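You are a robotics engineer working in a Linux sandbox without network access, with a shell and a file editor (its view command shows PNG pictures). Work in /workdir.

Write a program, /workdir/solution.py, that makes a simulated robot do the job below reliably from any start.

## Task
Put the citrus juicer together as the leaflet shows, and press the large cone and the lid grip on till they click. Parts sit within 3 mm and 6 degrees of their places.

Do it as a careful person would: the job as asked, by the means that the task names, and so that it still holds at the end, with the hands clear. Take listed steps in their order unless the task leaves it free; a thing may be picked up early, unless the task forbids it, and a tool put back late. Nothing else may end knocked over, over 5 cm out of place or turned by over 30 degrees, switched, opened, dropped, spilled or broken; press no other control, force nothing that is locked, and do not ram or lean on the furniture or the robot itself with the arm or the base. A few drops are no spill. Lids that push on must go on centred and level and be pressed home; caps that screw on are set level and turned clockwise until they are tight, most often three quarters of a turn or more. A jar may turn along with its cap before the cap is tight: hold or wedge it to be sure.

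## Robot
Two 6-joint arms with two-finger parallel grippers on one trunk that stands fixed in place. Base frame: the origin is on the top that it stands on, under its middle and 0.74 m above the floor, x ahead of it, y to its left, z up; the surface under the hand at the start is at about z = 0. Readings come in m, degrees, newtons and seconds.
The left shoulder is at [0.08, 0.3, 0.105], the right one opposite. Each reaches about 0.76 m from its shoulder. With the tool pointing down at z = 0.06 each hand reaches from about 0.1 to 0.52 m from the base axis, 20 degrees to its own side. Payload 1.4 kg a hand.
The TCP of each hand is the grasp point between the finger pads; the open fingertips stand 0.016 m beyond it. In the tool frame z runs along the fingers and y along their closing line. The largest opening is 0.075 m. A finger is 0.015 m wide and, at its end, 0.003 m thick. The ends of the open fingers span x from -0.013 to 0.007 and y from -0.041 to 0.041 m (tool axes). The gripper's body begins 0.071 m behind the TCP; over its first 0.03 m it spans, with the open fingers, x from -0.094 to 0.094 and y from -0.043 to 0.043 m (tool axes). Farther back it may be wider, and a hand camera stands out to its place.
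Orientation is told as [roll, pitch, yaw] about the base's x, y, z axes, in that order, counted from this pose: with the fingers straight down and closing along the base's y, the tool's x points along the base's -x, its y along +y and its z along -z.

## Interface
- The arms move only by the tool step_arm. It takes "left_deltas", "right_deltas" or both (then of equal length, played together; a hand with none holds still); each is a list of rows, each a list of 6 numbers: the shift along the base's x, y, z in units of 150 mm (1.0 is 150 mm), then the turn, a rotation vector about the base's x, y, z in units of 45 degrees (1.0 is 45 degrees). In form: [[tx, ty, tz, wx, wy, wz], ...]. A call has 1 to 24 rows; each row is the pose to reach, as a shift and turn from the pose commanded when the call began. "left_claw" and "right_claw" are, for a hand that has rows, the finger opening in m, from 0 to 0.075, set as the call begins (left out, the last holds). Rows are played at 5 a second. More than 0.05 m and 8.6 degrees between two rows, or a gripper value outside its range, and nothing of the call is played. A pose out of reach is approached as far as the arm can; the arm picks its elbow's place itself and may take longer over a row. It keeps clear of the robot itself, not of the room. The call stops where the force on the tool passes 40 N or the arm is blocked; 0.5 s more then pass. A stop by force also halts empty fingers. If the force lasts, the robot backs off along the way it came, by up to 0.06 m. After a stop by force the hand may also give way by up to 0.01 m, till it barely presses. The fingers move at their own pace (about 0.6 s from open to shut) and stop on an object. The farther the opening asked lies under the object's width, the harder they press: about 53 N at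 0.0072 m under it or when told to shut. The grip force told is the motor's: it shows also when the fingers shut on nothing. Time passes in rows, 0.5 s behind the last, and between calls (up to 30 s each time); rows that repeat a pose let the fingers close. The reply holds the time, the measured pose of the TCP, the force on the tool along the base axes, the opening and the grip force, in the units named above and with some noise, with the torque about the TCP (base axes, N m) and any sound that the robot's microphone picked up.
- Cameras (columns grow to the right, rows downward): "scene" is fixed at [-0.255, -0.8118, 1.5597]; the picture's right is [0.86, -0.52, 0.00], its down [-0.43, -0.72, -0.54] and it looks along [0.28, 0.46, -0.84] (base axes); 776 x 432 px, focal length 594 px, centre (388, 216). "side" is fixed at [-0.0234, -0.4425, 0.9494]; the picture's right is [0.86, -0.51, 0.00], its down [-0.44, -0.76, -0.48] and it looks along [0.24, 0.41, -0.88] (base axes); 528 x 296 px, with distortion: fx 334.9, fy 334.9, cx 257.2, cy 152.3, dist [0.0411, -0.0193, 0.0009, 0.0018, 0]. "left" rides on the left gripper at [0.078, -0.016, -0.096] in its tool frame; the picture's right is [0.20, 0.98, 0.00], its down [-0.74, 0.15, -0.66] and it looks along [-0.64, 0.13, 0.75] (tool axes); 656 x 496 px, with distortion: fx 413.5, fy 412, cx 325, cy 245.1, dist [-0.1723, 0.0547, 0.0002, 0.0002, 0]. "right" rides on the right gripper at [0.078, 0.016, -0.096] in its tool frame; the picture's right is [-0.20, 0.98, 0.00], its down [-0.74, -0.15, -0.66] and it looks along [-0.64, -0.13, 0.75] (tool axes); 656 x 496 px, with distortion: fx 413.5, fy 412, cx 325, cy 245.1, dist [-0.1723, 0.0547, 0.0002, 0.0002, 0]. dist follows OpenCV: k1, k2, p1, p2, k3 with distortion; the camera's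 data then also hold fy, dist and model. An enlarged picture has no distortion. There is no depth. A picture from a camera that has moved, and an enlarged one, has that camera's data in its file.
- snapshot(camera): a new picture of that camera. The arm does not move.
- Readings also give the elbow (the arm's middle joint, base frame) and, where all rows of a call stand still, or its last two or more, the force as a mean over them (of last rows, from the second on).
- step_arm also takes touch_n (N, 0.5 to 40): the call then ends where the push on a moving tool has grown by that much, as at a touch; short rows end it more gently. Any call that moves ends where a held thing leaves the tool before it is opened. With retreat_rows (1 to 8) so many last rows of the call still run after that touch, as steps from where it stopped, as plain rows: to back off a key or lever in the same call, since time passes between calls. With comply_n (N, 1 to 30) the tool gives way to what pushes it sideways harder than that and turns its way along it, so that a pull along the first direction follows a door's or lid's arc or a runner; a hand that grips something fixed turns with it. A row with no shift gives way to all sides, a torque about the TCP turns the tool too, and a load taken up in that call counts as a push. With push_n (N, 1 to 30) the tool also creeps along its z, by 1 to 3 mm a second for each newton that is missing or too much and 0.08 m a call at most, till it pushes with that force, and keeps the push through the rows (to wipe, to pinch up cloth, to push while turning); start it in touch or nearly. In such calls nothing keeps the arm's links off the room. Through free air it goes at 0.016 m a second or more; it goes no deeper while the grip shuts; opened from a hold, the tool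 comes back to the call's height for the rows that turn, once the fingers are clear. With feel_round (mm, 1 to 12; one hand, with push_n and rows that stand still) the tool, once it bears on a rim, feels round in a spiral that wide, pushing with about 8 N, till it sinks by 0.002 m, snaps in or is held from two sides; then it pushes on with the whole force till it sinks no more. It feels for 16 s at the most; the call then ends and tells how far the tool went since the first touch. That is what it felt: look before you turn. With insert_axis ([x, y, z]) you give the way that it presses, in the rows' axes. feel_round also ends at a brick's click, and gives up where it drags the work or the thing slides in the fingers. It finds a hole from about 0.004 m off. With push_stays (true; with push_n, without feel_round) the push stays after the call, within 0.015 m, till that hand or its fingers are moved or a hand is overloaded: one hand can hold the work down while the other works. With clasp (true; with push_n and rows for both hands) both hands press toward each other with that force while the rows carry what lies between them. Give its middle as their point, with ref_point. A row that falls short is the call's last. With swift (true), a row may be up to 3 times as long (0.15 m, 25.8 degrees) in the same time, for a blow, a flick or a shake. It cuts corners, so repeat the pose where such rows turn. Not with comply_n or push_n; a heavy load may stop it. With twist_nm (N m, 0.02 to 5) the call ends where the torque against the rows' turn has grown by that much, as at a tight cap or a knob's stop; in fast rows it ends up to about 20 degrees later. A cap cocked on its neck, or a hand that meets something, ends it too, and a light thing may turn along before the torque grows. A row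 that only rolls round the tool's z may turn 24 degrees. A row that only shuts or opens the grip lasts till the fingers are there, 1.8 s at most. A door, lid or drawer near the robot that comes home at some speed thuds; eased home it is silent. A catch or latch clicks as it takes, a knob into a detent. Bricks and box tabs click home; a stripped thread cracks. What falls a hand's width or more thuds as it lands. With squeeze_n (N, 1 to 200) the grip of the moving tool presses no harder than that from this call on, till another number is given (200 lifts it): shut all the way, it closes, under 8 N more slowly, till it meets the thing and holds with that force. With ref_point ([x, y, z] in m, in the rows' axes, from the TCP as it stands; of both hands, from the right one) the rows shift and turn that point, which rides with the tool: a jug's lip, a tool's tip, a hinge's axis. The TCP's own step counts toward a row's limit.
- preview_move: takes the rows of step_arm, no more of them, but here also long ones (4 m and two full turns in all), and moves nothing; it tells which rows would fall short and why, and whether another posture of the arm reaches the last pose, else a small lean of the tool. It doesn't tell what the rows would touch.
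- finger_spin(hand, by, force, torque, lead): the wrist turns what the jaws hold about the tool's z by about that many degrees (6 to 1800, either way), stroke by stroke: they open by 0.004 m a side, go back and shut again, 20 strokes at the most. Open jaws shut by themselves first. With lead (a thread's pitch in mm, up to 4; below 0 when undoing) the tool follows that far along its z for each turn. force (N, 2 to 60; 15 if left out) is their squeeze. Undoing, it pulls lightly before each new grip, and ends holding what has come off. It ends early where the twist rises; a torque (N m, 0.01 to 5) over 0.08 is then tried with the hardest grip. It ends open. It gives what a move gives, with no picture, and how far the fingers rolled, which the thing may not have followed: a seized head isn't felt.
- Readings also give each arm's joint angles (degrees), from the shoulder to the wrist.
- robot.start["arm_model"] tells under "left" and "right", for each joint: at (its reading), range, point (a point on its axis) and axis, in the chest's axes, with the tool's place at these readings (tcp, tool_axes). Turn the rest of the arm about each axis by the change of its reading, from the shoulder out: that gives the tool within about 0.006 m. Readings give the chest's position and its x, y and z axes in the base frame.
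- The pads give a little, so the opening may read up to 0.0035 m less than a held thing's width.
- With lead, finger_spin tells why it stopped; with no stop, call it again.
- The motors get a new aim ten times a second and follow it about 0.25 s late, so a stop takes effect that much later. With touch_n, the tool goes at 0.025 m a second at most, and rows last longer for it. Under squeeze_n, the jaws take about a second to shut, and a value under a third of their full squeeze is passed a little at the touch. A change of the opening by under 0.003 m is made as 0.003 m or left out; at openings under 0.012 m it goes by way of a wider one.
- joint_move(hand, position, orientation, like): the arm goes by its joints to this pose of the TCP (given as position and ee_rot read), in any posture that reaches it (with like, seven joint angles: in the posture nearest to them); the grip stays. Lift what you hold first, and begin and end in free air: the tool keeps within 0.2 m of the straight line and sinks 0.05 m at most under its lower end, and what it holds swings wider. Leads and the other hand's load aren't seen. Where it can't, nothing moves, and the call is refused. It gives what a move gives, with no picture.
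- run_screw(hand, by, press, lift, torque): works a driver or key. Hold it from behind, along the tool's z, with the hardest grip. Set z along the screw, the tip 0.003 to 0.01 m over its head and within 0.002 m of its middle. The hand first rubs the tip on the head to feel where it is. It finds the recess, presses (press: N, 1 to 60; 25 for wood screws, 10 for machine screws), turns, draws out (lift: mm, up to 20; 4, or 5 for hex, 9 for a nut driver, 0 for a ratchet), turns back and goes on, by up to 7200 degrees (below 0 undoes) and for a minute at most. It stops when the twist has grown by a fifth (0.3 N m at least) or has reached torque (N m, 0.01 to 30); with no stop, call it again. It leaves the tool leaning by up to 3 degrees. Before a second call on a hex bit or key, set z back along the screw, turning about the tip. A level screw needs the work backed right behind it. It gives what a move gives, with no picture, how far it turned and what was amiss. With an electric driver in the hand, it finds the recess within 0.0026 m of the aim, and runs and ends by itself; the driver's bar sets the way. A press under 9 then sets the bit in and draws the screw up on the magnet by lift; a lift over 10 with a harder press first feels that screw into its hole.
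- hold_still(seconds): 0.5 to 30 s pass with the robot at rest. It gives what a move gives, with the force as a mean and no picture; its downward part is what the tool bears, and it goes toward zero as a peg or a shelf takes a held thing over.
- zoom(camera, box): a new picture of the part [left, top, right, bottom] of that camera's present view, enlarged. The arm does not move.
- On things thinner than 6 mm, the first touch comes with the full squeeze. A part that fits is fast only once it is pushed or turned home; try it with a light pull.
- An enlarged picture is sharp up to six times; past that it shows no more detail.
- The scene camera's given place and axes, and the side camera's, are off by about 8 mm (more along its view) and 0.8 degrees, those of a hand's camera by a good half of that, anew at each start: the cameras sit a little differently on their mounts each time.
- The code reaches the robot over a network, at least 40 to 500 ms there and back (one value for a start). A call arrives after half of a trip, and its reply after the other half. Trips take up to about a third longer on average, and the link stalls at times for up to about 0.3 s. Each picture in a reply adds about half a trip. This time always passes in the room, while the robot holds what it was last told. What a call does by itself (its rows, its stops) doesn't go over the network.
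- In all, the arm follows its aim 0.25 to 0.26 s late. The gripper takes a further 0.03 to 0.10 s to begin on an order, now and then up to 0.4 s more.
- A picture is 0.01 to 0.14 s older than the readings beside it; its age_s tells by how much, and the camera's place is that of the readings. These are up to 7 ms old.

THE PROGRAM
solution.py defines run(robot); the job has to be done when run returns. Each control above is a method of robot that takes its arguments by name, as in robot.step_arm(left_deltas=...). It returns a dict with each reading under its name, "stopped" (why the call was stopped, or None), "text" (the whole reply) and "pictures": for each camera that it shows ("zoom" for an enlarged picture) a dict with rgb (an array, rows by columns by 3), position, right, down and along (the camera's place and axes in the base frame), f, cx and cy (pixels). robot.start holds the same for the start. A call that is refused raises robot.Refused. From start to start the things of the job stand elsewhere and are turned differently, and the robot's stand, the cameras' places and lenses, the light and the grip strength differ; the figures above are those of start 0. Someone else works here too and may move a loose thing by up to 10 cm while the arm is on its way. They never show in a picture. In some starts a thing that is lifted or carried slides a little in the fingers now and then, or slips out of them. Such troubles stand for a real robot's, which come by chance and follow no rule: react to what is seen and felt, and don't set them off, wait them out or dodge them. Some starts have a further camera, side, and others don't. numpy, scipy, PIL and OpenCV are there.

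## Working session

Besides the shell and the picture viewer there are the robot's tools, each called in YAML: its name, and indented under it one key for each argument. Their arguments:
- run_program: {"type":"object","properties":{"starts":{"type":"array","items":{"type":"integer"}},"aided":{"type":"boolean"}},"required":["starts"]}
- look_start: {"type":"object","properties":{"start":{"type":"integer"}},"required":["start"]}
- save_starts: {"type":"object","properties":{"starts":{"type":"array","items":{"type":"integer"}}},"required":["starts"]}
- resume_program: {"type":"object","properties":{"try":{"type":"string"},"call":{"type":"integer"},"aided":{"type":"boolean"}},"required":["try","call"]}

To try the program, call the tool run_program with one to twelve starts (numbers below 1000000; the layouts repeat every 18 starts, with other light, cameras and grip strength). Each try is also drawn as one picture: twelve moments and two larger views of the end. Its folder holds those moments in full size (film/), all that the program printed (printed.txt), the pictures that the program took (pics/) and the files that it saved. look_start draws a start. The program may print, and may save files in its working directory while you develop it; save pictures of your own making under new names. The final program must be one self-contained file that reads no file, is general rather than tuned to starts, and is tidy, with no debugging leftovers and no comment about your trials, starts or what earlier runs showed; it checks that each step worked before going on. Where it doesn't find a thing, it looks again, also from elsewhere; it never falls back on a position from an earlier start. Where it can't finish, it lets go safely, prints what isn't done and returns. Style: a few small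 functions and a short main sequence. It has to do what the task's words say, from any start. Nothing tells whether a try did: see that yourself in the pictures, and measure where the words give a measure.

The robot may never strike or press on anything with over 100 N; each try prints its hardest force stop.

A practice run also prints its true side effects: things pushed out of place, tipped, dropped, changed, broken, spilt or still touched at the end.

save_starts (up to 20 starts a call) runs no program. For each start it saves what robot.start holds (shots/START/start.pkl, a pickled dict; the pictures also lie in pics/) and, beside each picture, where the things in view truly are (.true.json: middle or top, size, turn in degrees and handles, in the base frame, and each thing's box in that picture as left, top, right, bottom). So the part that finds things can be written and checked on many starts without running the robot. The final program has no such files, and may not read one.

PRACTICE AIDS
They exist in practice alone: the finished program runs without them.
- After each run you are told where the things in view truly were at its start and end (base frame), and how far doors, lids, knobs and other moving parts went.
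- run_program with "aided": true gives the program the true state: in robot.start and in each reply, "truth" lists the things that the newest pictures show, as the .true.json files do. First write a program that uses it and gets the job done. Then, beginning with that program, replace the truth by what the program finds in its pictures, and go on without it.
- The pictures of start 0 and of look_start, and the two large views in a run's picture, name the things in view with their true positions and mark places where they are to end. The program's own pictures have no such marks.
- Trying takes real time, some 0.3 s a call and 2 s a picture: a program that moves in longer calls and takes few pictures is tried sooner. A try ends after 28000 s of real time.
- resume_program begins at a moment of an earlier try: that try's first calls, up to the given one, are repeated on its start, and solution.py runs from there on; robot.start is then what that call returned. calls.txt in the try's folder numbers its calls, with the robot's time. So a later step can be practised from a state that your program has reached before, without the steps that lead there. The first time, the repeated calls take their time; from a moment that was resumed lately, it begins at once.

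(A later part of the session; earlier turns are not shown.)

run_program:
  starts: [204,205,206,207,208,209,210,211,212,213,214,215]
  aided: false

```text
start 204: the program ran to its end; ended at 1230 s after 584 calls; force stops 0; side effects: none; picture: runs/035_start204/film.png
truly, at the start (base frame, m): juicer motor base middle [0.411, 0.145, 0.038], turned -90.0 degrees; drive shaft middle [0.245, 0.286, 0.062], turned -91.0 degrees; juice jug middle [0.222, 0.498, 0.051], turned 36.0 degrees; green collar middle [0.315, 0.337, 0.015], turned -104.0 degrees; white strainer middle [0.282, -0.211, 0.028], turned -89.0 degrees; pulp disc middle [0.456, 0.313, 0.017], turned -91.0 degrees; small cone middle [0.209, -0.035, 0.031], turned -146.0 degrees; juicer lid middle [0.428, -0.064, 0.045], turned -89.0 degrees; large cone middle [0.507, 0.451, 0.037], turned 133.0 degrees; lid grip middle [0.412, -0.213, 0.019], turned 48.0 degrees; blue drying board middle [0.367, 0.404, 0.017], turned -91.0 degrees; blue drying board middle [0.359, -0.135, 0.004], turned -89.0 degrees; red napkin middle [0.308, -0.472, 0.021], its own corners [[0.313, -0.452, 0.001], [0.404, -0.496, 0.002], [0.371, -0.39, 0.001], [0.207, -0.434, 0.001]], 33% lying open; juicer leaflet middle [0.655, 0.132, 0.133], turned -92.0 degrees
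truly, at the end (base frame, m): juicer motor base middle [0.411, 0.145, 0.038], turned -90.0 degrees; drive shaft middle [0.411, 0.144, 0.109], turned -89.0 degrees; juice jug middle [0.423, 0.129, 0.098], turned -52.0 degrees; green collar middle [0.411, 0.145, 0.109], turned -146.0 degrees; white strainer middle [0.41, 0.145, 0.14], turned -56.0 degrees; pulp disc middle [0.41, 0.145, 0.132], turned -122.0 degrees; small cone middle [0.411, 0.144, 0.163], turned -89.0 degrees; juicer lid middle [0.41, 0.145, 0.19], turned -72.0 degrees; large cone middle [0.411, 0.144, 0.172], turned 81.0 degrees; lid grip middle [0.41, 0.145, 0.225], turned 75.0 degrees; red napkin middle [0.308, -0.472, 0.021], its own corners [[0.313, -0.452, 0.001], [0.404, -0.496, 0.002], [0.371, -0.39, 0.001], [0.207, -0.434, 0.001]], 33% lying open; blue drying board middle [0.367, 0.404, 0.017], turned -91.0 degrees; blue drying board middle [0.359, -0.135, 0.004], turned -89.0 degrees
the lid slipped out; trying again

start 205: the program ran to its end; ended at 1257 s after 591 calls; force stops 0; side effects: none; picture: runs/035_start205/film.png
truly, at the start (base frame, m): juicer motor base middle [0.372, 0.056, 0.038], turned -86.0 degrees; drive shaft middle [0.255, 0.21, 0.062], turned -90.0 degrees; juice jug middle [0.273, 0.431, 0.051], turned -133.0 degrees; green collar middle [0.343, 0.225, 0.015], turned 83.0 degrees; white strainer middle [0.264, -0.276, 0.028], turned 176.0 degrees; pulp disc middle [0.465, 0.24, 0.017], turned -90.0 degrees; small cone middle [0.226, -0.075, 0.031], turned -170.0 degrees; juicer lid middle [0.445, -0.16, 0.045], turned -90.0 degrees; large cone middle [0.515, 0.375, 0.037], turned -94.0 degrees; lid grip middle [0.511, -0.392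, 0.019], turned 169.0 degrees; blue drying board middle [0.375, 0.33, 0.017], turned -90.0 degrees; blue drying board middle [0.375, -0.23, 0.004], turned -90.0 degrees; red napkin middle [0.308, -0.522, 0.021], its own corners [[0.313, -0.502, 0.001], [0.404, -0.546, 0.002], [0.371, -0.44, 0.001], [0.207, -0.484, 0.001]], 33% lying open; juicer leaflet middle [0.658, 0.053, 0.133], turned -92.0 degrees
truly, at the end (base frame, m): juicer motor base middle [0.372, 0.056, 0.038], turned -86.0 degrees; drive shaft middle [0.371, 0.056, 0.109], turned -144.0 degrees; juice jug middle [0.354, 0.063, 0.098], turned 157.0 degrees; green collar middle [0.371, 0.056, 0.109], turned 57.0 degrees; white strainer middle [0.37, 0.056, 0.14], turned -165.0 degrees; pulp disc middle [0.37, 0.056, 0.132], turned -120.0 degrees; small cone middle [0.37, 0.056, 0.163], turned -143.0 degrees; juicer lid middle [0.37, 0.056, 0.19], turned -55.0 degrees; large cone middle [0.37, 0.056, 0.172], turned -143.0 degrees; lid grip middle [0.37, 0.056, 0.225], turned -127.0 degrees; blue drying board middle [0.375, 0.33, 0.017], turned -90.0 degrees; red napkin middle [0.308, -0.522, 0.021], its own corners [[0.313, -0.502, 0.001], [0.404, -0.546, 0.002], [0.371, -0.44, 0.001], [0.207, -0.484, 0.001]], 33% lying open; blue drying board middle [0.375, -0.23, 0.004], turned -90.0 degrees
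the strainer is not where it was; trying again
the strainer slipped out; trying again

start 206: the program ran to its end; ended at 1431 s after 601 calls; force stops 0; side effects: none; picture: runs/035_start206/film.png
truly, at the start (base frame, m): juicer motor base middle [0.36, -0.098, 0.038], turned -89.0 degrees; drive shaft middle [0.255, 0.06, 0.062], turned -90.0 degrees; juice jug middle [0.245, 0.301, 0.051], turned 146.0 degrees; green collar middle [0.348, 0.135, 0.015], turned 131.0 degrees; white strainer middle [0.265, -0.452, 0.028], turned -95.0 degrees; pulp disc middle [0.465, 0.09, 0.017], turned -90.0 degrees; small cone middle [0.139, 0.02, 0.023], turned -163.0 degrees; juicer lid middle [0.425, -0.32, 0.045], turned -95.0 degrees; large cone middle [0.532, 0.273, 0.037], turned 41.0 degrees; lid grip middle [0.387, -0.508, 0.019], turned -62.0 degrees; blue drying board middle [0.375, 0.18, 0.017], turned -90.0 degrees; blue drying board middle [0.349, -0.384, 0.004], turned -95.0 degrees; juicer leaflet middle [0.663, -0.079, 0.133], turned -90.0 degrees; red napkin middle [0.308, -0.672, 0.021], its own corners [[0.313, -0.652, 0.001], [0.404, -0.696, 0.002], [0.371, -0.59, 0.001], [0.207, -0.634, 0.001]], 33% lying open
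truly, at the end (base frame, m): juicer motor base middle [0.36, -0.098, 0.038], turned -89.0 degrees; drive shaft middle [0.36, -0.098, 0.109], turned -35.0 degrees; juice jug middle [0.372, -0.083, 0.098], turned 54.0 degrees; green collar middle [0.361, -0.098, 0.109], turned 118.0 degrees; white strainer middle [0.361, -0.098, 0.14], turned -39.0 degrees; pulp disc middle [0.361, -0.098, 0.132], turned -125.0 degrees; small cone middle [0.361, -0.099, 0.163], turned -162.0 degrees; juicer lid middle [0.361, -0.099, 0.19], turned -70.0 degrees; large cone middle [0.361, -0.099, 0.172], turned -3.0 degrees; lid grip middle [0.361, -0.099, 0.225], turned 3.0 degrees; blue drying board middle [0.349, -0.384, 0.004], turned -95.0 degrees; blue drying board middle [0.375, 0.18, 0.017], turned -90.0 degrees; red napkin middle [0.308, -0.672, 0.021], its own corners [[0.313, -0.652, 0.001], [0.404, -0.696, 0.002], [0.371, -0.59, 0.001], [0.207, -0.634, 0.001]], 33% lying open

start 207: the program ran to its end; ended at 1406 s after 589 calls; force stops 0; side effects: none; picture: runs/035_start207/film.png
truly, at the start (base frame, m): juicer motor base middle [0.444, 0.066, 0.038], turned -84.0 degrees; drive shaft middle [0.24, 0.216, 0.062], turned -86.0 degrees; juice jug middle [0.286, 0.427, 0.051], turned -6.0 degrees; green collar middle [0.344, 0.215, 0.015], turned 68.0 degrees; white strainer middle [0.297, -0.305, 0.028], turned -90.0 degrees; pulp disc middle [0.447, 0.259, 0.017], turned -86.0 degrees; small cone middle [0.126, -0.093, 0.023], turned -147.0 degrees; juicer lid middle [0.445, -0.16, 0.045], turned -90.0 degrees; large cone middle [0.473, 0.377, 0.037], turned 81.0 degrees; lid grip middle [0.562, -0.282, 0.015], turned -105.0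 degrees; blue drying board middle [0.352, 0.343, 0.017], turned -86.0 degrees; blue drying board middle [0.375, -0.23, 0.004], turned -90.0 degrees; red napkin middle [0.308, -0.522, 0.021], its own corners [[0.313, -0.502, 0.001], [0.404, -0.546, 0.002], [0.371, -0.44, 0.001], [0.207, -0.484, 0.001]], 33% lying open; juicer leaflet middle [0.676, 0.092, 0.133], turned -91.0 degrees
truly, at the end (base frame, m): juicer motor base middle [0.444, 0.066, 0.038], turned -84.0 degrees; drive shaft middle [0.444, 0.066, 0.109], turned -146.0 degrees; juice jug middle [0.452, 0.048, 0.098], turned -67.0 degrees; green collar middle [0.444, 0.066, 0.109], turned 51.0 degrees; white strainer middle [0.444, 0.066, 0.14], turned -42.0 degrees; pulp disc middle [0.444, 0.066, 0.132], turned -120.0 degrees; small cone middle [0.444, 0.066, 0.163], turned -85.0 degrees; juicer lid middle [0.443, 0.066, 0.19], turned -75.0 degrees; large cone middle [0.444, 0.066, 0.172], turned 27.0 degrees; lid grip middle [0.443, 0.066, 0.225], turned -149.0 degrees; blue drying board middle [0.352, 0.343, 0.017], turned -86.0 degrees; red napkin middle [0.308, -0.522, 0.021], its own corners [[0.313, -0.502, 0.001], [0.404, -0.546, 0.002], [0.371, -0.44, 0.001], [0.207, -0.484, 0.001]], 33% lying open; blue drying board middle [0.375, -0.23, 0.004], turned -90.0 degrees

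start 208: the program ran to its end; ended at 1295 s after 565 calls; force stops 0; side effects: none; picture: runs/035_start208/film.png
truly, at the start (base frame, m): juicer motor base middle [0.459, 0.004, 0.038], turned 93.0 degrees; drive shaft middle [0.235, 0.182, 0.062], turned -92.0 degrees; juice jug middle [0.288, 0.339, 0.051], turned 88.0 degrees; green collar middle [0.336, 0.18, 0.015], turned -47.0 degrees; white strainer middle [0.297, -0.355, 0.028], turned -90.0 degrees; pulp disc middle [0.446, 0.205, 0.017], turned -92.0 degrees; small cone middle [0.141, -0.184, 0.023], turned 90.0 degrees; juicer lid middle [0.445, -0.21, 0.045], turned -90.0 degrees; large cone middle [0.473, 0.4, 0.037], turned 65.0 degrees; lid grip middle [0.49, -0.384, 0.019], turned -66.0 degrees; blue drying board middle [0.359, 0.298, 0.017], turned -92.0 degrees; blue drying board middle [0.375, -0.28, 0.004], turned -90.0 degrees; red napkin middle [0.308, -0.572, 0.021], its own corners [[0.313, -0.552, 0.001], [0.404, -0.596, 0.002], [0.371, -0.49, 0.001], [0.207, -0.534, 0.001]], 33% lying open; juicer leaflet middle [0.66, 0.022, 0.133], turned -92.0 degrees
truly, at the end (base frame, m): juicer motor base middle [0.459, 0.004, 0.038], turned 93.0 degrees; drive shaft middle [0.458, 0.004, 0.109], turned -88.0 degrees; juice jug middle [0.47, 0.019, 0.098], turned 53.0 degrees; green collar middle [0.458, 0.004, 0.109], turned -65.0 degrees; white strainer middle [0.457, 0.004, 0.14], turned -34.0 degrees; pulp disc middle [0.456, 0.005, 0.132], turned -106.0 degrees; small cone middle [0.457, 0.004, 0.163], turned 150.0 degrees; juicer lid middle [0.457, 0.004, 0.19], turned -64.0 degrees; large cone middle [0.457, 0.004, 0.172], turned 5.0 degrees; lid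 grip middle [0.457, 0.004, 0.225], turned -12.0 degrees; blue drying board middle [0.359, 0.298, 0.017], turned -92.0 degrees; blue drying board middle [0.375, -0.28, 0.004], turned -90.0 degrees; red napkin middle [0.308, -0.572, 0.021], its own corners [[0.313, -0.552, 0.001], [0.404, -0.596, 0.002], [0.371, -0.49, 0.001], [0.207, -0.534, 0.001]], 33% lying open

start 209: the program ran to its end; ended at 1076 s after 509 calls; force stops 0; side effects: none; picture: runs/035_start209/film.png
truly, at the start (base frame, m): juicer motor base middle [0.392, 0.1, 0.038], turned 179.0 degrees; drive shaft middle [0.223, 0.268, 0.062], turned -96.0 degrees; juice jug middle [0.232, 0.481, 0.051], turned 132.0 degrees; green collar middle [0.288, 0.272, 0.015], turned -17.0 degrees; white strainer middle [0.297, -0.255, 0.028], turned -90.0 degrees; pulp disc middle [0.386, 0.268, 0.017], turned 86.0 degrees; small cone middle [0.115, -0.04, 0.023], turned 86.0 degrees; juicer lid middle [0.445, -0.11, 0.045], turned -90.0 degrees; large cone middle [0.482, 0.432, 0.037], turned -56.0 degrees; lid grip middle [0.489, -0.304, 0.019], turned 89.0 degrees; blue drying board middle [0.355, 0.375, 0.017], turned -96.0 degrees; blue drying board middle [0.375, -0.18, 0.004], turned -90.0 degrees; red napkin middle [0.308, -0.472, 0.021], its own corners [[0.313, -0.452, 0.001], [0.404, -0.496, 0.002], [0.371, -0.39, 0.001], [0.207, -0.434, 0.001]], 33% lying open; juicer leaflet middle [0.668, 0.095, 0.133], turned -88.0 degrees
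truly, at the end (base frame, m): juicer motor base middle [0.392, 0.1, 0.038], turned 179.0 degrees; drive shaft middle [0.39, 0.1, 0.109], turned -119.0 degrees; juice jug middle [0.401, 0.116, 0.098], turned 59.0 degrees; green collar middle [0.391, 0.1, 0.109], turned -29.0 degrees; white strainer middle [0.391, 0.1, 0.14], turned -35.0 degrees; pulp disc middle [0.39, 0.1, 0.132], turned 49.0 degrees; small cone middle [0.389, 0.101, 0.163], turned 122.0 degrees; juicer lid middle [0.39, 0.1, 0.19], turned -78.0 degrees; large cone middle [0.389, 0.101, 0.172], turned -104.0 degrees; lid grip middle [0.39, 0.1, 0.225], turned 147.0 degrees; red napkin middle [0.308, -0.472, 0.021], its own corners [[0.313, -0.452, 0.001], [0.404, -0.496, 0.002], [0.371, -0.39, 0.001], [0.207, -0.434, 0.001]], 33% lying open; blue drying board middle [0.355, 0.375, 0.017], turned -96.0 degrees; blue drying board middle [0.375, -0.18, 0.004], turned -90.0 degrees

start 210: the program ran to its end; ended at 1051 s after 523 calls; force stops 0; side effects: none; picture: runs/035_start210/film.png
truly, at the start (base frame, m): juicer motor base middle [0.337, -0.003, 0.038], turned -7.0 degrees; drive shaft middle [0.255, 0.16, 0.062], turned -90.0 degrees; juice jug middle [0.272, 0.327, 0.051], turned -145.0 degrees; green collar middle [0.33, 0.125, 0.015], turned -168.0 degrees; white strainer middle [0.297, -0.355, 0.028], turned -90.0 degrees; pulp disc middle [0.465, 0.19, 0.017], turned -90.0 degrees; small cone middle [0.151, -0.118, 0.023], turned -153.0 degrees; juicer lid middle [0.445, -0.21, 0.045], turned -90.0 degrees; large cone middle [0.484, 0.307, 0.037], turned 11.0 degrees; lid grip middle [0.325, -0.219, 0.019], turned -13.0 degrees; blue drying board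 middle [0.375, 0.28, 0.017], turned -90.0 degrees; blue drying board middle [0.375, -0.28, 0.004], turned -90.0 degrees; red napkin middle [0.308, -0.572, 0.021], its own corners [[0.313, -0.552, 0.001], [0.404, -0.596, 0.002], [0.371, -0.49, 0.001], [0.207, -0.534, 0.001]], 33% lying open; juicer leaflet middle [0.665, -0.027, 0.133], turned -88.0 degrees
truly, at the end (base frame, m): juicer motor base middle [0.337, -0.003, 0.038], turned -7.0 degrees; drive shaft middle [0.336, -0.002, 0.109], turned -65.0 degrees; juice jug middle [0.319, 0.006, 0.098], turned 155.0 degrees; green collar middle [0.336, -0.002, 0.109], turned -123.0 degrees; white strainer middle [0.336, -0.002, 0.14], turned -30.0 degrees; pulp disc middle [0.336, -0.001, 0.132], turned -118.0 degrees; small cone middle [0.335, -0.002, 0.163], turned -124.0 degrees; juicer lid middle [0.335, -0.001, 0.19], turned -62.0 degrees; large cone middle [0.335, -0.002, 0.172], turned -37.0 degrees; lid grip middle [0.335, -0.001, 0.225], turned 15.0 degrees; blue drying board middle [0.375, -0.28, 0.004], turned -90.0 degrees; blue drying board middle [0.375, 0.28, 0.017], turned -90.0 degrees; red napkin middle [0.308, -0.572, 0.021], its own corners [[0.313, -0.552, 0.001], [0.404, -0.596, 0.002], [0.371, -0.49, 0.001], [0.207, -0.534, 0.001]], 33% lying open

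start 211: the program ran to its end; ended at 1261 s after 570 calls; force stops 0; side effects: none; picture: runs/035_start211/film.png
truly, at the start (base frame, m): juicer motor base middle [0.43, 0.009, 0.038], turned -177.0 degrees; drive shaft middle [0.251, 0.165, 0.062], turned -90.0 degrees; juice jug middle [0.289, 0.381, 0.051], turned 33.0 degrees; green collar middle [0.296, 0.187, 0.015], turned -82.0 degrees; white strainer middle [0.284, -0.345, 0.028], turned -92.0 degrees; pulp disc middle [0.461, 0.193, 0.017], turned -90.0 degrees; small cone middle [0.121, -0.13, 0.023], turned -23.0 degrees; juicer lid middle [0.437, -0.205, 0.045], turned -92.0 degrees; large cone middle [0.51, 0.344, 0.037], turned 155.0 degrees; lid grip middle [0.449, -0.437, 0.019], turned -76.0 degrees; blue drying board middle [0.371, 0.284, 0.017], turned -90.0 degrees; blue drying board middle [0.364, -0.273, 0.004], turned -92.0 degrees; red napkin middle [0.308, -0.572, 0.021], its own corners [[0.313, -0.552, 0.001], [0.404, -0.596, 0.002], [0.371, -0.49, 0.001], [0.207, -0.534, 0.001]], 33% lying open; juicer leaflet middle [0.652, 0.045, 0.133], turned -90.0 degrees
truly, at the end (base frame, m): juicer motor base middle [0.43, 0.009, 0.038], turned -177.0 degrees; drive shaft middle [0.43, 0.008, 0.109], turned -118.0 degrees; juice jug middle [0.448, 0.001, 0.098], turned -22.0 degrees; green collar middle [0.43, 0.009, 0.109], turned -113.0 degrees; white strainer middle [0.43, 0.008, 0.14], turned -38.0 degrees; pulp disc middle [0.429, 0.008, 0.132], turned -155.0 degrees; juicer lid middle [0.429, 0.008, 0.19], turned -74.0 degrees; large cone middle [0.429, 0.008, 0.172], turned 97.0 degrees; lid grip middle [0.429, 0.008, 0.225], turned -28.0 degrees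; blue drying board middle [0.371, 0.284, 0.017], turned -90.0 degrees; blue drying board middle [0.364, -0.273, 0.004], turned -92.0 degrees; red napkin middle [0.308, -0.572, 0.021], its own corners [[0.313, -0.552, 0.001], [0.404, -0.596, 0.002], [0.371, -0.49, 0.001], [0.207, -0.534, 0.001]], 33% lying open
the pulp disc is not where it was; trying again

start 212: the program ran to its end; ended at 1269 s after 590 calls; force stops 0; side effects: none; picture: runs/035_start212/film.png
truly, at the start (base frame, m): juicer motor base middle [0.326, 0.215, 0.038], turned 4.0 degrees; drive shaft middle [0.244, 0.369, 0.062], turned -85.0 degrees; juice jug middle [0.228, 0.595, 0.051], turned 127.0 degrees; green collar middle [0.349, 0.356, 0.015], turned -132.0 degrees; white strainer middle [0.278, -0.158, 0.028], turned -90.0 degrees; pulp disc middle [0.451, 0.418, 0.017], turned -85.0 degrees; small cone middle [0.221, 0.076, 0.031], turned -116.0 degrees; juicer lid middle [0.425, -0.013, 0.045], turned -90.0 degrees; large cone middle [0.408, 0.629, 0.037], turned -73.0 degrees; lid grip middle [0.499, -0.174, 0.019], turned -96.0 degrees; red napkin middle [0.308, -0.372, 0.021], its own corners [[0.313, -0.352, 0.001], [0.404, -0.396, 0.002], [0.371, -0.29, 0.001], [0.207, -0.334, 0.001]], 33% lying open; blue drying board middle [0.353, 0.499, 0.017], turned -85.0 degrees; blue drying board middle [0.355, -0.083, 0.004], turned -90.0 degrees; juicer leaflet middle [0.654, 0.223, 0.133], turned -92.0 degrees
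truly, at the end (base frame, m): juicer motor base middle [0.326, 0.215, 0.038], turned 4.0 degrees; drive shaft middle [0.326, 0.214, 0.109], turned -118.0 degrees; juice jug middle [0.34, 0.228, 0.098], turned 47.0 degrees; green collar middle [0.327, 0.214, 0.109], turned -59.0 degrees; white strainer middle [0.327, 0.214, 0.14], turned -49.0 degrees; pulp disc middle [0.328, 0.214, 0.132], turned -119.0 degrees; small cone middle [0.327, 0.213, 0.163], turned -57.0 degrees; juicer lid middle [0.327, 0.215, 0.19], turned -64.0 degrees; large cone middle [0.327, 0.213, 0.172], turned -136.0 degrees; lid grip middle [0.327, 0.215, 0.225], turned -71.0 degrees; red napkin middle [0.308, -0.372, 0.021], its own corners [[0.313, -0.352, 0.001], [0.404, -0.396, 0.002], [0.371, -0.29, 0.001], [0.207, -0.334, 0.001]], 33% lying open; blue drying board middle [0.353, 0.499, 0.017], turned -85.0 degrees; blue drying board middle [0.355, -0.083, 0.004], turned -90.0 degrees; juicer leaflet middle [0.654, 0.223, 0.133], turned -92.0 degrees
the collar slipped out; trying again

start 213: the program ran to its end; ended at 1174 s after 543 calls; force stops 0; side effects: none; picture: runs/035_start213/film.png
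truly, at the start (base frame, m): juicer motor base middle [0.384, 0.007, 0.038], turned -21.0 degrees; juice jug middle [0.224, 0.389, 0.051], turned 97.0 degrees; green collar middle [0.332, 0.198, 0.015], turned 7.0 degrees; white strainer middle [0.294, -0.362, 0.028], turned -89.0 degrees; pulp disc middle [0.461, 0.216, 0.017], turned -87.0 degrees; small cone middle [0.106, -0.137, 0.023], turned -118.0 degrees; juicer lid middle [0.439, -0.214, 0.045], turned -89.0 degrees; large cone middle [0.499, 0.42, 0.037], turned 111.0 degrees; lid grip middle [0.452, -0.348, 0.019], turned 39.0 degrees; blue drying board middle [0.37, -0.286, 0.004], turned -89.0 degrees; blue drying board middle [0.365, 0.3, 0.017], turned -87.0 degrees; red napkin middle [0.308, -0.572, 0.021], its own corners [[0.313, -0.552, 0.001], [0.404, -0.596, 0.002], [0.371, -0.49, 0.001], [0.207, -0.534, 0.001]], 33% lying open; juicer leaflet middle [0.674, 0.064, 0.133], turned -89.0 degrees
truly, at the end (base frame, m): juicer motor base middle [0.384, 0.007, 0.038], turned -21.0 degrees; juice jug middle [0.402, 0.01, 0.098], turned 7.0 degrees; green collar middle [0.383, 0.008, 0.109], turned -20.0 degrees; white strainer middle [0.383, 0.008, 0.14], turned -28.0 degrees; pulp disc middle [0.383, 0.009, 0.132], turned -116.0 degrees; small cone middle [0.383, 0.009, 0.163], turned -82.0 degrees; juicer lid middle [0.383, 0.007, 0.19], turned -60.0 degrees; large cone middle [0.383, 0.009, 0.172], turned 48.0 degrees; lid grip middle [0.383, 0.007, 0.225], turned 84.0 degrees; blue drying board middle [0.365, 0.3, 0.017], turned -87.0 degrees; blue drying board middle [0.37, -0.286, 0.004], turned -89.0 degrees; red napkin middle [0.308, -0.572, 0.021], its own corners [[0.313, -0.552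, 0.001], [0.404, -0.596, 0.002], [0.371, -0.49, 0.001], [0.207, -0.534, 0.001]], 33% lying open

start 214: the program ran to its end; ended at 1257 s after 563 calls; force stops 0; side effects: none; picture: runs/035_start214/film.png
truly, at the start (base frame, m): juicer motor base middle [0.385, 0.097, 0.038], turned -1.0 degrees; drive shaft middle [0.257, 0.276, 0.062], turned -89.0 degrees; juice jug middle [0.21, 0.475, 0.051], turned -51.0 degrees; green collar middle [0.324, 0.284, 0.015], turned -167.0 degrees; white strainer middle [0.263, -0.27, 0.028], turned 180.0 degrees; pulp disc middle [0.444, 0.313, 0.017], turned -136.0 degrees; small cone middle [0.232, -0.07, 0.031], turned 46.0 degrees; juicer lid middle [0.445, -0.11, 0.045], turned -90.0 degrees; large cone middle [0.527, 0.48, 0.037], turned -119.0 degrees; lid grip middle [0.494, -0.304, 0.019], turned 116.0 degrees; blue drying board middle [0.375, 0.398, 0.017], turned -89.0 degrees; blue drying board middle [0.375, -0.18, 0.004], turned -90.0 degrees; red napkin middle [0.308, -0.472, 0.021], its own corners [[0.313, -0.452, 0.001], [0.404, -0.496, 0.002], [0.371, -0.39, 0.001], [0.207, -0.434, 0.001]], 33% lying open; juicer leaflet middle [0.665, 0.123, 0.133], turned -93.0 degrees
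truly, at the end (base frame, m): juicer motor base middle [0.385, 0.097, 0.038], turned -1.0 degrees; drive shaft middle [0.385, 0.097, 0.109], turned -119.0 degrees; juice jug middle [0.371, 0.085, 0.098], turned -142.0 degrees; green collar middle [0.386, 0.097, 0.109], turned 163.0 degrees; white strainer middle [0.386, 0.097, 0.14], turned -119.0 degrees; pulp disc middle [0.385, 0.097, 0.132], turned -164.0 degrees; small cone middle [0.384, 0.096, 0.163], turned 61.0 degrees; juicer lid middle [0.385, 0.097, 0.19], turned -74.0 degrees; large cone middle [0.384, 0.096, 0.172], turned -166.0 degrees; lid grip middle [0.385, 0.097, 0.225], turned 167.0 degrees; red napkin middle [0.308, -0.472, 0.021], its own corners [[0.313, -0.452, 0.001], [0.404, -0.496, 0.002], [0.371, -0.39, 0.001], [0.207, -0.434, 0.001]], 33% lying open; blue drying board middle [0.375, 0.398, 0.017], turned -89.0 degrees; blue drying board middle [0.375, -0.18, 0.004], turned -90.0 degrees
a pose is out of reach; trying again

start 215: the program ran to its end; ended at 1309 s after 571 calls; force stops 0; side effects: none; picture: runs/035_start215/film.png
truly, at the start (base frame, m): juicer motor base middle [0.404, 0.005, 0.038], turned -107.0 degrees; drive shaft middle [0.23, 0.185, 0.062], turned -95.0 degrees; juice jug middle [0.29, 0.37, 0.051], turned 85.0 degrees; green collar middle [0.308, 0.204, 0.015], turned 123.0 degrees; white strainer middle [0.253, -0.377, 0.028], turned -89.0 degrees; pulp disc middle [0.442, 0.198, 0.017], turned -95.0 degrees; small cone middle [0.14, -0.147, 0.023], turned -23.0 degrees; juicer lid middle [0.445, -0.21, 0.045], turned -90.0 degrees; large cone middle [0.422, 0.309, 0.037], turned -101.0 degrees; lid grip middle [0.499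, -0.354, 0.019], turned 148.0 degrees; blue drying board middle [0.36, 0.295, 0.017], turned -95.0 degrees; blue drying board middle [0.375, -0.28, 0.004], turned -90.0 degrees; red napkin middle [0.308, -0.572, 0.021], its own corners [[0.313, -0.552, 0.001], [0.404, -0.596, 0.002], [0.371, -0.49, 0.001], [0.207, -0.534, 0.001]], 33% lying open; juicer leaflet middle [0.66, 0.03, 0.133], turned -91.0 degrees
truly, at the end (base frame, m): juicer motor base middle [0.404, 0.005, 0.038], turned -107.0 degrees; drive shaft middle [0.403, 0.005, 0.109], turned -42.0 degrees; juice jug middle [0.414, 0.02, 0.098], turned 56.0 degrees; green collar middle [0.403, 0.005, 0.109], turned 115.0 degrees; white strainer middle [0.403, 0.005, 0.14], turned -19.0 degrees; pulp disc middle [0.402, 0.005, 0.132], turned -114.0 degrees; small cone middle [0.402, 0.004, 0.163], turned 18.0 degrees; juicer lid middle [0.402, 0.005, 0.19], turned -67.0 degrees; large cone middle [0.402, 0.004, 0.172], turned -136.0 degrees; lid grip middle [0.402, 0.005, 0.225], turned -174.0 degrees; blue drying board middle [0.36, 0.295, 0.017], turned -95.0 degrees; blue drying board middle [0.375, -0.28, 0.004], turned -90.0 degrees; red napkin middle [0.308, -0.572, 0.021], its own corners [[0.313, -0.552, 0.001], [0.404, -0.596, 0.002], [0.371, -0.49, 0.001], [0.207, -0.534, 0.001]], 33% lying open
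```

```bash
cd /workdir && cp solution.py final_035.py && ls runs/035_start209 runs/035_start209/film && cat off.py && cat off2.py
```

```text
runs/035_start209:
calls.txt
film
film.png
pics
printed.txt
solution.py

runs/035_start209/film:
00_0s.png
01_63s.png
02_105s.png
03_149s.png
04_190s.png
05_244s.png
06_346s.png
07_436s.png
08_540s.png
09_691s.png
10_948s.png
11_1076s.png
import pickle,glob,sys,numpy as np
N=['drive shaft','juice jug','green collar','white strainer','pulp disc','small cone','large cone','juicer lid','lid grip']
for d in sorted(glob.glob(f'runs/{sys.argv[1]}*')):
    L=pickle.load(open(d+'/log.pkl','rb')); T={}
    for e in L:
        if e[0]=='call':
            for t in e[4].get('truth') or []: T[t['name']]=t
    b=np.array(T['juicer motor base']['centre']); o=[]
    for n in N:
        c=np.array(T[n]['centre'])-b
        if 'jug' in n: c[:2]-=.019*np.array([np.cos(np.radians(T[n]['yaw'])),np.sin(np.radians(T[n]['yaw']))])
        o.append(f"{n.split()[-1][:4]} {c[0]*1e3:.0f},{c[1]*1e3:.0f}"+(f" t{T[n]['tilt']}" if T[n]['tilt'] else ''))
    print(d[5:],' | '.join(o))
# off2.py RUN : true offsets of the stack from the base axis at each event
import pickle,glob,sys,re,numpy as np
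N=['drive shaft','juice jug','white strainer','pulp disc','small cone','large cone','juicer lid']
for d in sorted(glob.glob(f'runs/{sys.argv[1]}*')):
    if len(sys.argv)>2 and d.split('start')[1] not in sys.argv[2:]: continue
    L=pickle.load(open(d+'/log.pkl','rb')); T={}; H={}
    for e in L:
        if e[0]=='call':
            for t in e[4].get('truth') or []: T[t['name']]=t
            H[e[1]]=dict(T)
    print(d[5:]); n=0; part=''; pend=None; last=None
    for l in open(d+'/out.txt'):
        if l.startswith('#'): n=int(l.split()[0][1:])
        if l.startswith('== plan'): part=' '.join(l.split(' tilt ')[0].split()[2:])
        if l.startswith(('== centre','== release','== press','== line_up')): pend=l.split()[1]
        if pend and l.startswith('   p'):
            T=H[min(n+1,max(H))]; b=np.array(T['juicer motor base']['centre']); o=[]
            for k in N:
                if k not in T: continue
                c=np.array(T[k]['centre'])-b
                if 'jug' in k: c[:2]-=.019*np.array([np.cos(np.radians(T[k]['yaw'])),np.sin(np.radians(T[k]['yaw']))])
                if np.hypot(*c[:2])<.012: o.append(f"{k.split()[-1][:4]} {c[0]*1e3:.0f},{c[1]*1e3:.0f}")
            if pend!='line_up': print(f'  #{n} {part:16} {pend:8}',' | '.join(o))
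            pend=None
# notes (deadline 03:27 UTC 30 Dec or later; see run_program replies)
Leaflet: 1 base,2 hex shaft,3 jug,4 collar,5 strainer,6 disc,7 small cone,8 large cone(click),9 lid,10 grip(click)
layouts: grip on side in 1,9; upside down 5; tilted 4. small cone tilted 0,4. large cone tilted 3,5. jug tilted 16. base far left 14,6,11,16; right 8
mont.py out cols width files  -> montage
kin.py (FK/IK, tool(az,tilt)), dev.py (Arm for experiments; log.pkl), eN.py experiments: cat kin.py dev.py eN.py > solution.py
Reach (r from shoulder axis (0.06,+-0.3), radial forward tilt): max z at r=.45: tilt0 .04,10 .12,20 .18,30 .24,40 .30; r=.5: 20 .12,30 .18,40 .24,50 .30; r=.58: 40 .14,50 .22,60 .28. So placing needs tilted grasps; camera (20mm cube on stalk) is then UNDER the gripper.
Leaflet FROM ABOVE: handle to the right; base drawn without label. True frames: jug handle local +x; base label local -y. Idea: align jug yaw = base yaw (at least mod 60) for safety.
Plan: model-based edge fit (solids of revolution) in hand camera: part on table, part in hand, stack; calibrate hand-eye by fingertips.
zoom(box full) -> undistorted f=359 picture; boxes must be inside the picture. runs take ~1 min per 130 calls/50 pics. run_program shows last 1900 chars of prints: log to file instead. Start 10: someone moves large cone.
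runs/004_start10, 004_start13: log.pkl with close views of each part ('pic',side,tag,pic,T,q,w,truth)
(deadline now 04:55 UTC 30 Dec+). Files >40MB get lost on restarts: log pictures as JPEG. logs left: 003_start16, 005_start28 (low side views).
Design: watcher arm camera + holder camera both fit stack & held part; joint-space friction (deadband) compensation needed.
vis.py: Shape/View/fit (edge fit, works; 0.05 s). u.py helpers (pics(run), mont, dots). shapes0.py initial outlines. t1.py overlay test.
FK(arm_model) == readings within rounding. Joint deadband (cmd-q after move, deg): j1 .35, j2 .9, j3 .9, j4 .7, j5 .85, j6 .65; creeps with time. Read camera pose off by 4-6 deg.
```

View /workdir/runs/035_start209/film.png

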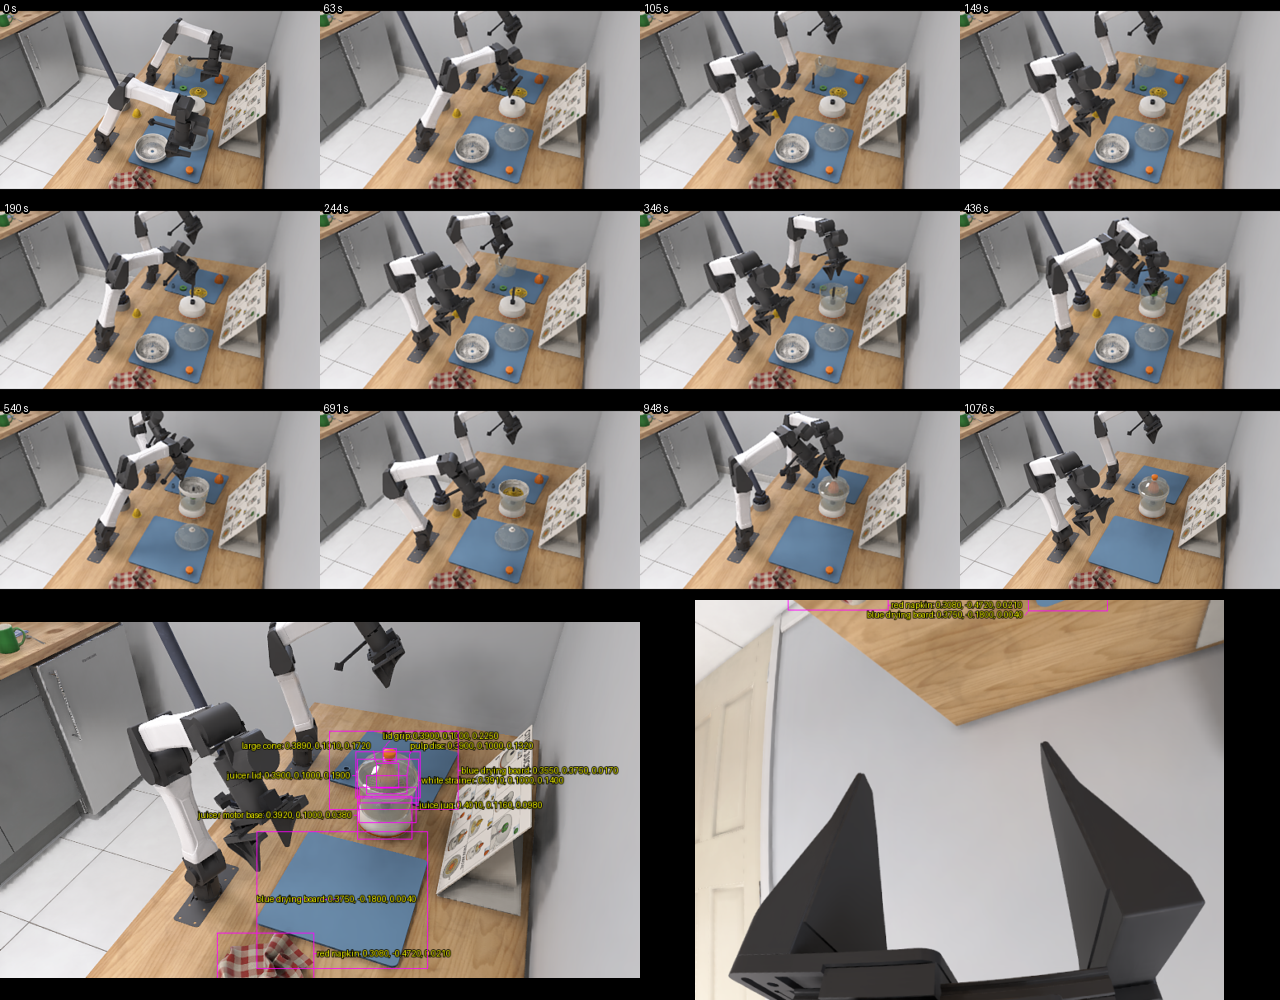

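```bash
cd /workdir && ls runs | sed 's/_start.*//' | uniq -c | tail -14; python off.py 032; python off.py 030 2>&1 | tail -12; cat devfoot.py
```

```text
      6 022
     12 023
     12 024
     12 025
     12 026
     12 027
     12 028
     12 029
     12 030
      1 031
     12 032
      3 033
      3 034
     12 035
032_start180 shaf 0,0 | jug 1,1 | coll 0,0 | stra 0,0 | disc 0,1 | cone -1,0 | cone -1,0 | lid -1,0 | grip -1,0
032_start190 shaf -1,0 t1 | jug -1,-0 | coll -1,0 | stra -1,0 | disc -2,1 | cone -1,1 | cone -1,1 | lid -1,0 | grip -1,0
032_start191 shaf -1,0 t1 | jug 0,-1 | coll 0,0 | stra 0,-1 | disc -1,-1 | cone -2,0 | cone -2,0 | lid -1,-1 | grip -1,-1
032_start192 shaf 0,1 t1 | jug -0,0 | coll 0,1 | stra 0,1 | disc 0,2 | cone 0,1 | cone 0,1 | lid 0,1 | grip 0,1
032_start193 shaf 0,0 t1 | jug 1,-1 | coll 0,-1 | stra 0,-1 | disc 0,-1 | cone -1,-1 | cone -1,-1 | lid -1,-1 | grip -1,-1
032_start194 shaf 0,0 | jug 1,-0 | coll 0,0 | stra 0,0 | disc 0,0 | cone 0,-1 | cone 0,-1 | lid -1,-1 | grip -1,-1
032_start195 shaf 0,0 | jug 1,-1 | coll 1,0 | stra 1,0 | disc 1,0 | cone 0,0 | cone 0,0 | lid 0,0 | grip 0,0
032_start196 shaf 0,0 | jug 1,-0 | coll 0,0 | stra 0,0 | disc 0,-1 | cone -1,0 | cone -1,0 | lid -1,-1 | grip -1,-1
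032_start197 shaf -1,1 t1 | jug -0,1 | coll -1,1 | stra -1,1 | disc -2,1 | cone -2,1 | cone -2,1 | lid -1,0 | grip -1,0
032_start198 shaf 0,0 | jug -0,0 | coll 0,0 | stra 0,0 | disc 0,0 | cone 1,0 | cone 1,0 | lid -1,-1 | grip -1,-1
032_start199 shaf -1,0 t1 | jug -0,-0 | coll -1,0 | stra -1,0 | disc -2,0 | cone -2,-1 | cone -2,-1 | lid -2,0 | grip -2,0
032_start203 shaf -1,-1 | jug -0,-0 | coll -1,-1 | stra -1,-1 | disc -1,-1 | cone -1,-1 | cone -1,-1 | lid -2,-1 | grip -2,-1
030_start174 shaf 0,1 t1 | jug 0,1 | coll 0,1 | stra 0,1 | disc -1,2 | cone -1,1 | cone -1,1 | lid -1,1 | grip -1,1
030_start175 shaf 1,-1 t1 | jug 1,-1 | coll 1,-1 | stra 1,-1 | disc 1,-1 | cone 1,-2 | cone 1,-2 | lid 0,-2 | grip 0,-2
030_start176 shaf 0,-1 t1 | jug 0,-1 | coll 0,-1 | stra 0,-1 | disc 0,-1 | cone 0,-2 | cone 0,-2 | lid 0,-1 | grip 0,-1
030_start177 shaf 0,0 t1 | jug 0,0 | coll 0,0 | stra 0,0 | disc -1,1 | cone -1,0 | cone -1,0 | lid 0,1 | grip 0,1
030_start178 shaf -1,1 t1 | jug -1,1 | coll -1,0 | stra -1,1 | disc -2,1 | cone -1,1 | cone -1,1 | lid -2,1 | grip -2,1
030_start179 shaf -1,-1 t1 | jug 0,-1 | coll -1,0 | stra -1,0 | disc -2,0 | cone -2,-1 | cone -2,-1 | lid -2,-1 | grip -2,-1
030_start180 shaf 0,0 | jug -1,0 | coll -1,0 | stra -1,0 | disc -1,0 | cone -263,-200 | cone 19,403 | lid 46,-208 | grip 46,-340
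030_start181 shaf 0,0 | jug 0,0 | coll 0,0 | stra 0,0 | disc 0,-1 | cone -1,-1 | cone -1,-1 | lid -1,1 | grip -1,1
030_start183 shaf -1,0 | jug -1,-1 | coll -1,-1 | stra -1,-1 | disc -2,0 | cone -1,0 | cone -1,0 | lid -2,-1 | grip -2,-1
030_start184 shaf 1,0 | jug 2,0 | coll 1,0 | stra 1,0 | disc 1,-1 | cone 1,0 | cone 1,0 | lid 1,0 | grip 1,0
030_start185 shaf -1,-1 t1 | jug -2,-0 | coll -1,-1 | stra -1,-1 | disc -1,-2 | cone -1,-2 | cone -1,-2 | lid -2,-1 | grip -2,-1
030_start189 shaf 0,1 t1 | jug 1,0 | coll 0,1 | stra 0,1 | disc -1,1 | cone 0,1 | cone 0,1 | lid -1,0 | grip -1,0


# ======== development only
import pickle, time, traceback
TRIES = 7
LOG = []; TRUTH = {}; OUT = []
TNAME = {'base': 'juicer motor base', 'shaft': 'drive shaft', 'jug': 'juice jug', 'collar': 'green collar', 'strainer': 'white strainer', 'pulp disc': 'pulp disc', 'small cone': 'small cone', 'large cone': 'large cone', 'lid': 'juicer lid', 'lid grip': 'lid grip'}
def say(*a): OUT.append(' '.join(str(x) for x in a))
def mm(v): return np.round(np.asarray(v) * 1e3, 1)
def dg(v): return np.round(np.asarray(v) / DEG, 1)
def truepose(t):
    at = pose(Z * t['yaw'] * DEG, t['centre'])
    return at @ pose(shift=[-.019 * ('jug' in t['name']), 0, -t['size'][2] / 2])
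def wrap(owner, name, after=None, before=None):
    get = globals().get if owner is None else lambda n: getattr(owner, n)
    old = get(name)
    if old is None: return
    def new(*a, **k):
        if before: before(*a, **k)
        r = old(*a, **k)
        if after: after(r, *a, **k)
        return r
    if owner is None: globals()[name] = new
    else: setattr(owner, name, new)
NCALL = [0]; NOW = [0]; PIC = [None, -1]
def _call(r, cell, control, **k):
    NCALL[0] += 1; NOW[0] = r.get('t', NOW[0])
    for t in r.get('truth') or []: TRUTH[t['name']] = dict(t, call=NCALL[0])
    LOG.append(('call', NCALL[0], control, k, {n: v for n, v in r.items() if n != 'pictures'}))
    if control != 'zoom':
        ex = [l for l in r['text'].split('\n') if l and not l.startswith(('t:', 'left_', 'right_', 'chest', 'left joints', 'right joints', 'truth'))]
        side = 'left' if 'left_deltas' in k or k.get('hand') == 'left' else 'right'; arm = cell.arms[side == 'right']
        rel = ''
        if arm.load and cell.base.known and norm((arm.load.place() - cell.base.place())[:2, 3]) < .03:
            l = inv(cell.base.place()) @ arm.load.place(); rel = f'load {mm(l[:3,3])} {dg(l[:2,2])}'
        say(f"#{NCALL[0]} t{NOW[0]:.0f} {side[0]} n{len(k.get(side+'_deltas',[]))}", mm(arm.place()[:3, 3]), 'F', np.round(r[side + '_wrist_force']).astype(int), 'w', mm(arm.opening), rel, ex or '')
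wrap(Cell, 'call', _call)
def _picture(v, eye, *a):
    PIC[1] += 1; v.n = PIC[1]; arm = eye.carrier or eye.cell.arms[0]
    LOG.append(('pic', PIC[1], eye.name, dict(jpg=cv2.imencode('.jpg', v.rgb, [cv2.IMWRITE_JPEG_QUALITY, 92, cv2.IMWRITE_JPEG_SAMPLING_FACTOR, cv2.IMWRITE_JPEG_SAMPLING_FACTOR_444])[1].tobytes(), at=v.at, f=v.f, centre=v.centre, call=NCALL[0], tool=arm.place(), opening=arm.opening, joints=[a.joints for a in eye.cell.arms], truth={n: t for n, t in TRUTH.items() if n in TNAME.values()})))
wrap(Eye, 'picture', _picture)
_fit = fit
class Fit2(Fit): pass
def fit(view, *a):
    f = Fit2(*_fit(view, *a)); f.view = view; f.blockers = view.blockers; return f
_absorb = Eye.absorb
def absorb(self, part, found, **k):
    v = found.view; guess = part.place(); doubt = self.doubt(part)
    uv = v.edges(part.shape, found.at).uv
    LOG.append(('fit', v.n, part.name, dict(score=found.score, at=found.at, guess=guess, cam=v.at.copy(), uv=uv.astype(np.float32), cov=found.cov, doubt=doubt, carrier=getattr(part.carrier, 'side', getattr(part.carrier, 'name', None)),
        blockers=[(next((n for n, s in SHAPES.items() if s is b), None), at) for b, at in found.blockers])))
    inn = v.at[:3, :3].T @ (part.shape.middle(found.at) - part.middle())
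    ok = _absorb(self, part, found, **k); t = TRUTH.get(TNAME.get(part.name.replace('holder', 'shaft'))); b = TRUTH.get('juicer motor base'); err = ''
    if t and t['call'] >= NCALL[0] - 3:
        tm = np.array(t['centre']) - (pose(Z * t['yaw'] * DEG)[:3, 0] * .019 if 'jug' in t['name'] else 0)
        err = f"err {mm(part.middle() - tm)} tilt {dg(angle_between(part.place()[:3,2], Z))}/{t['tilt']}"
        if b and norm((tm - b['centre'])[:2]) < .03: err += f" true {mm(tm - b['centre'] + Z * (.0375 - part.shape.height / 2))} est {mm(apply(inv(self.cell.base.place()), part.middle())[:2])}"
    if t and part.shape.keyed or part.name in ('socket', 'handle'):
        t = t or (b if part.name == 'socket' else TRUTH.get('juice jug'))
        if t: err += f" yaw {dg(np.arctan2(*part.place()[1::-1, 0]))}/{t['yaw']}"
    say(f"   p{v.n} {self.name[0]} {part.name}: {'ok' if ok else 'NO'} {found.score:.2f} n{len(uv)} inn {mm(inn)} {dg(angle_between(found.at[:3,2], guess[:3,2]))} sd {mm(np.sqrt(np.diag(doubt)[:3].max()))}", err)
    return ok
Eye.absorb = absorb
SHAPES = {n: s for n, s in list(globals().items()) if isinstance(s, (Shape, Solid))} | {'F0': FINGERS[0], 'F1': FINGERS[1]} | {f'H{i}': h for i, h in enumerate(HAND)}
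for _n in ('pick', 'insert', 'survey', 'set_down', 'seek', 'examine', 'press', 'release', 'lay_down', 'lower', 'line_up', 'centre'):
    wrap(None, _n, before=lambda *a, _n=_n, **k: say('==', _n, *[getattr(x, 'name', getattr(x, 'side', '')) for x in a]))
_init = Setback.__init__
def _setback(self, *a): say('!! SETBACK', *a); _init(self, *a)
Setback.__init__ = _setback
def _plan(r, cell, part): say('== plan', part.name, r[0].side, 'tilt', dg(np.arccos(-r[1][2, 2])), 'to', r[2] if r[2] is None else (mm(r[2][:3, 3]), np.round(r[2][:3, 2], 2)))
wrap(None, 'misfit', lambda r, cell, part: say('   misfit', part.name, mm(r), mm((inv(on_axis(cell, part)) @ part.place())[:3, 3]), dg((inv(on_axis(cell, part)) @ part.place())[:2, 2])))
wrap(None, 'plan', _plan)
wrap(None, 'sink', before=lambda arm, lead, turn: turn and say('== twist', dg(turn)))
wrap(None, 'detect', lambda r, eye, views, part, fallen, *a: say('   detect', eye.name, part.name, fallen, part.known and round(part.trust, 2)))
wrap(Belief, 'surprise', lambda r, *a: r > 20 and say('   SURPRISE', round(r)))
wrap(None, 'has_moved', lambda r, *a: r and say('!! MOVED   the juicer has moved'))
_run = run
def run(robot):
    np.set_printoptions(precision=4, suppress=True, linewidth=200)
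    for t in robot.start.get('truth') or []: TRUTH[t['name']] = dict(t, call=0)
    LOG.append(('start', {k: v for k, v in robot.start.items() if k != 'pictures'}))
    try: _run(robot)
    except Exception: say(traceback.format_exc())
    finally:
        pickle.dump(LOG, open('log.pkl', 'wb')); open('out.txt', 'w').write('\n'.join(OUT))
        print('calls', NCALL[0], 't', NOW[0], 'cpu', round(time.process_time()))
```

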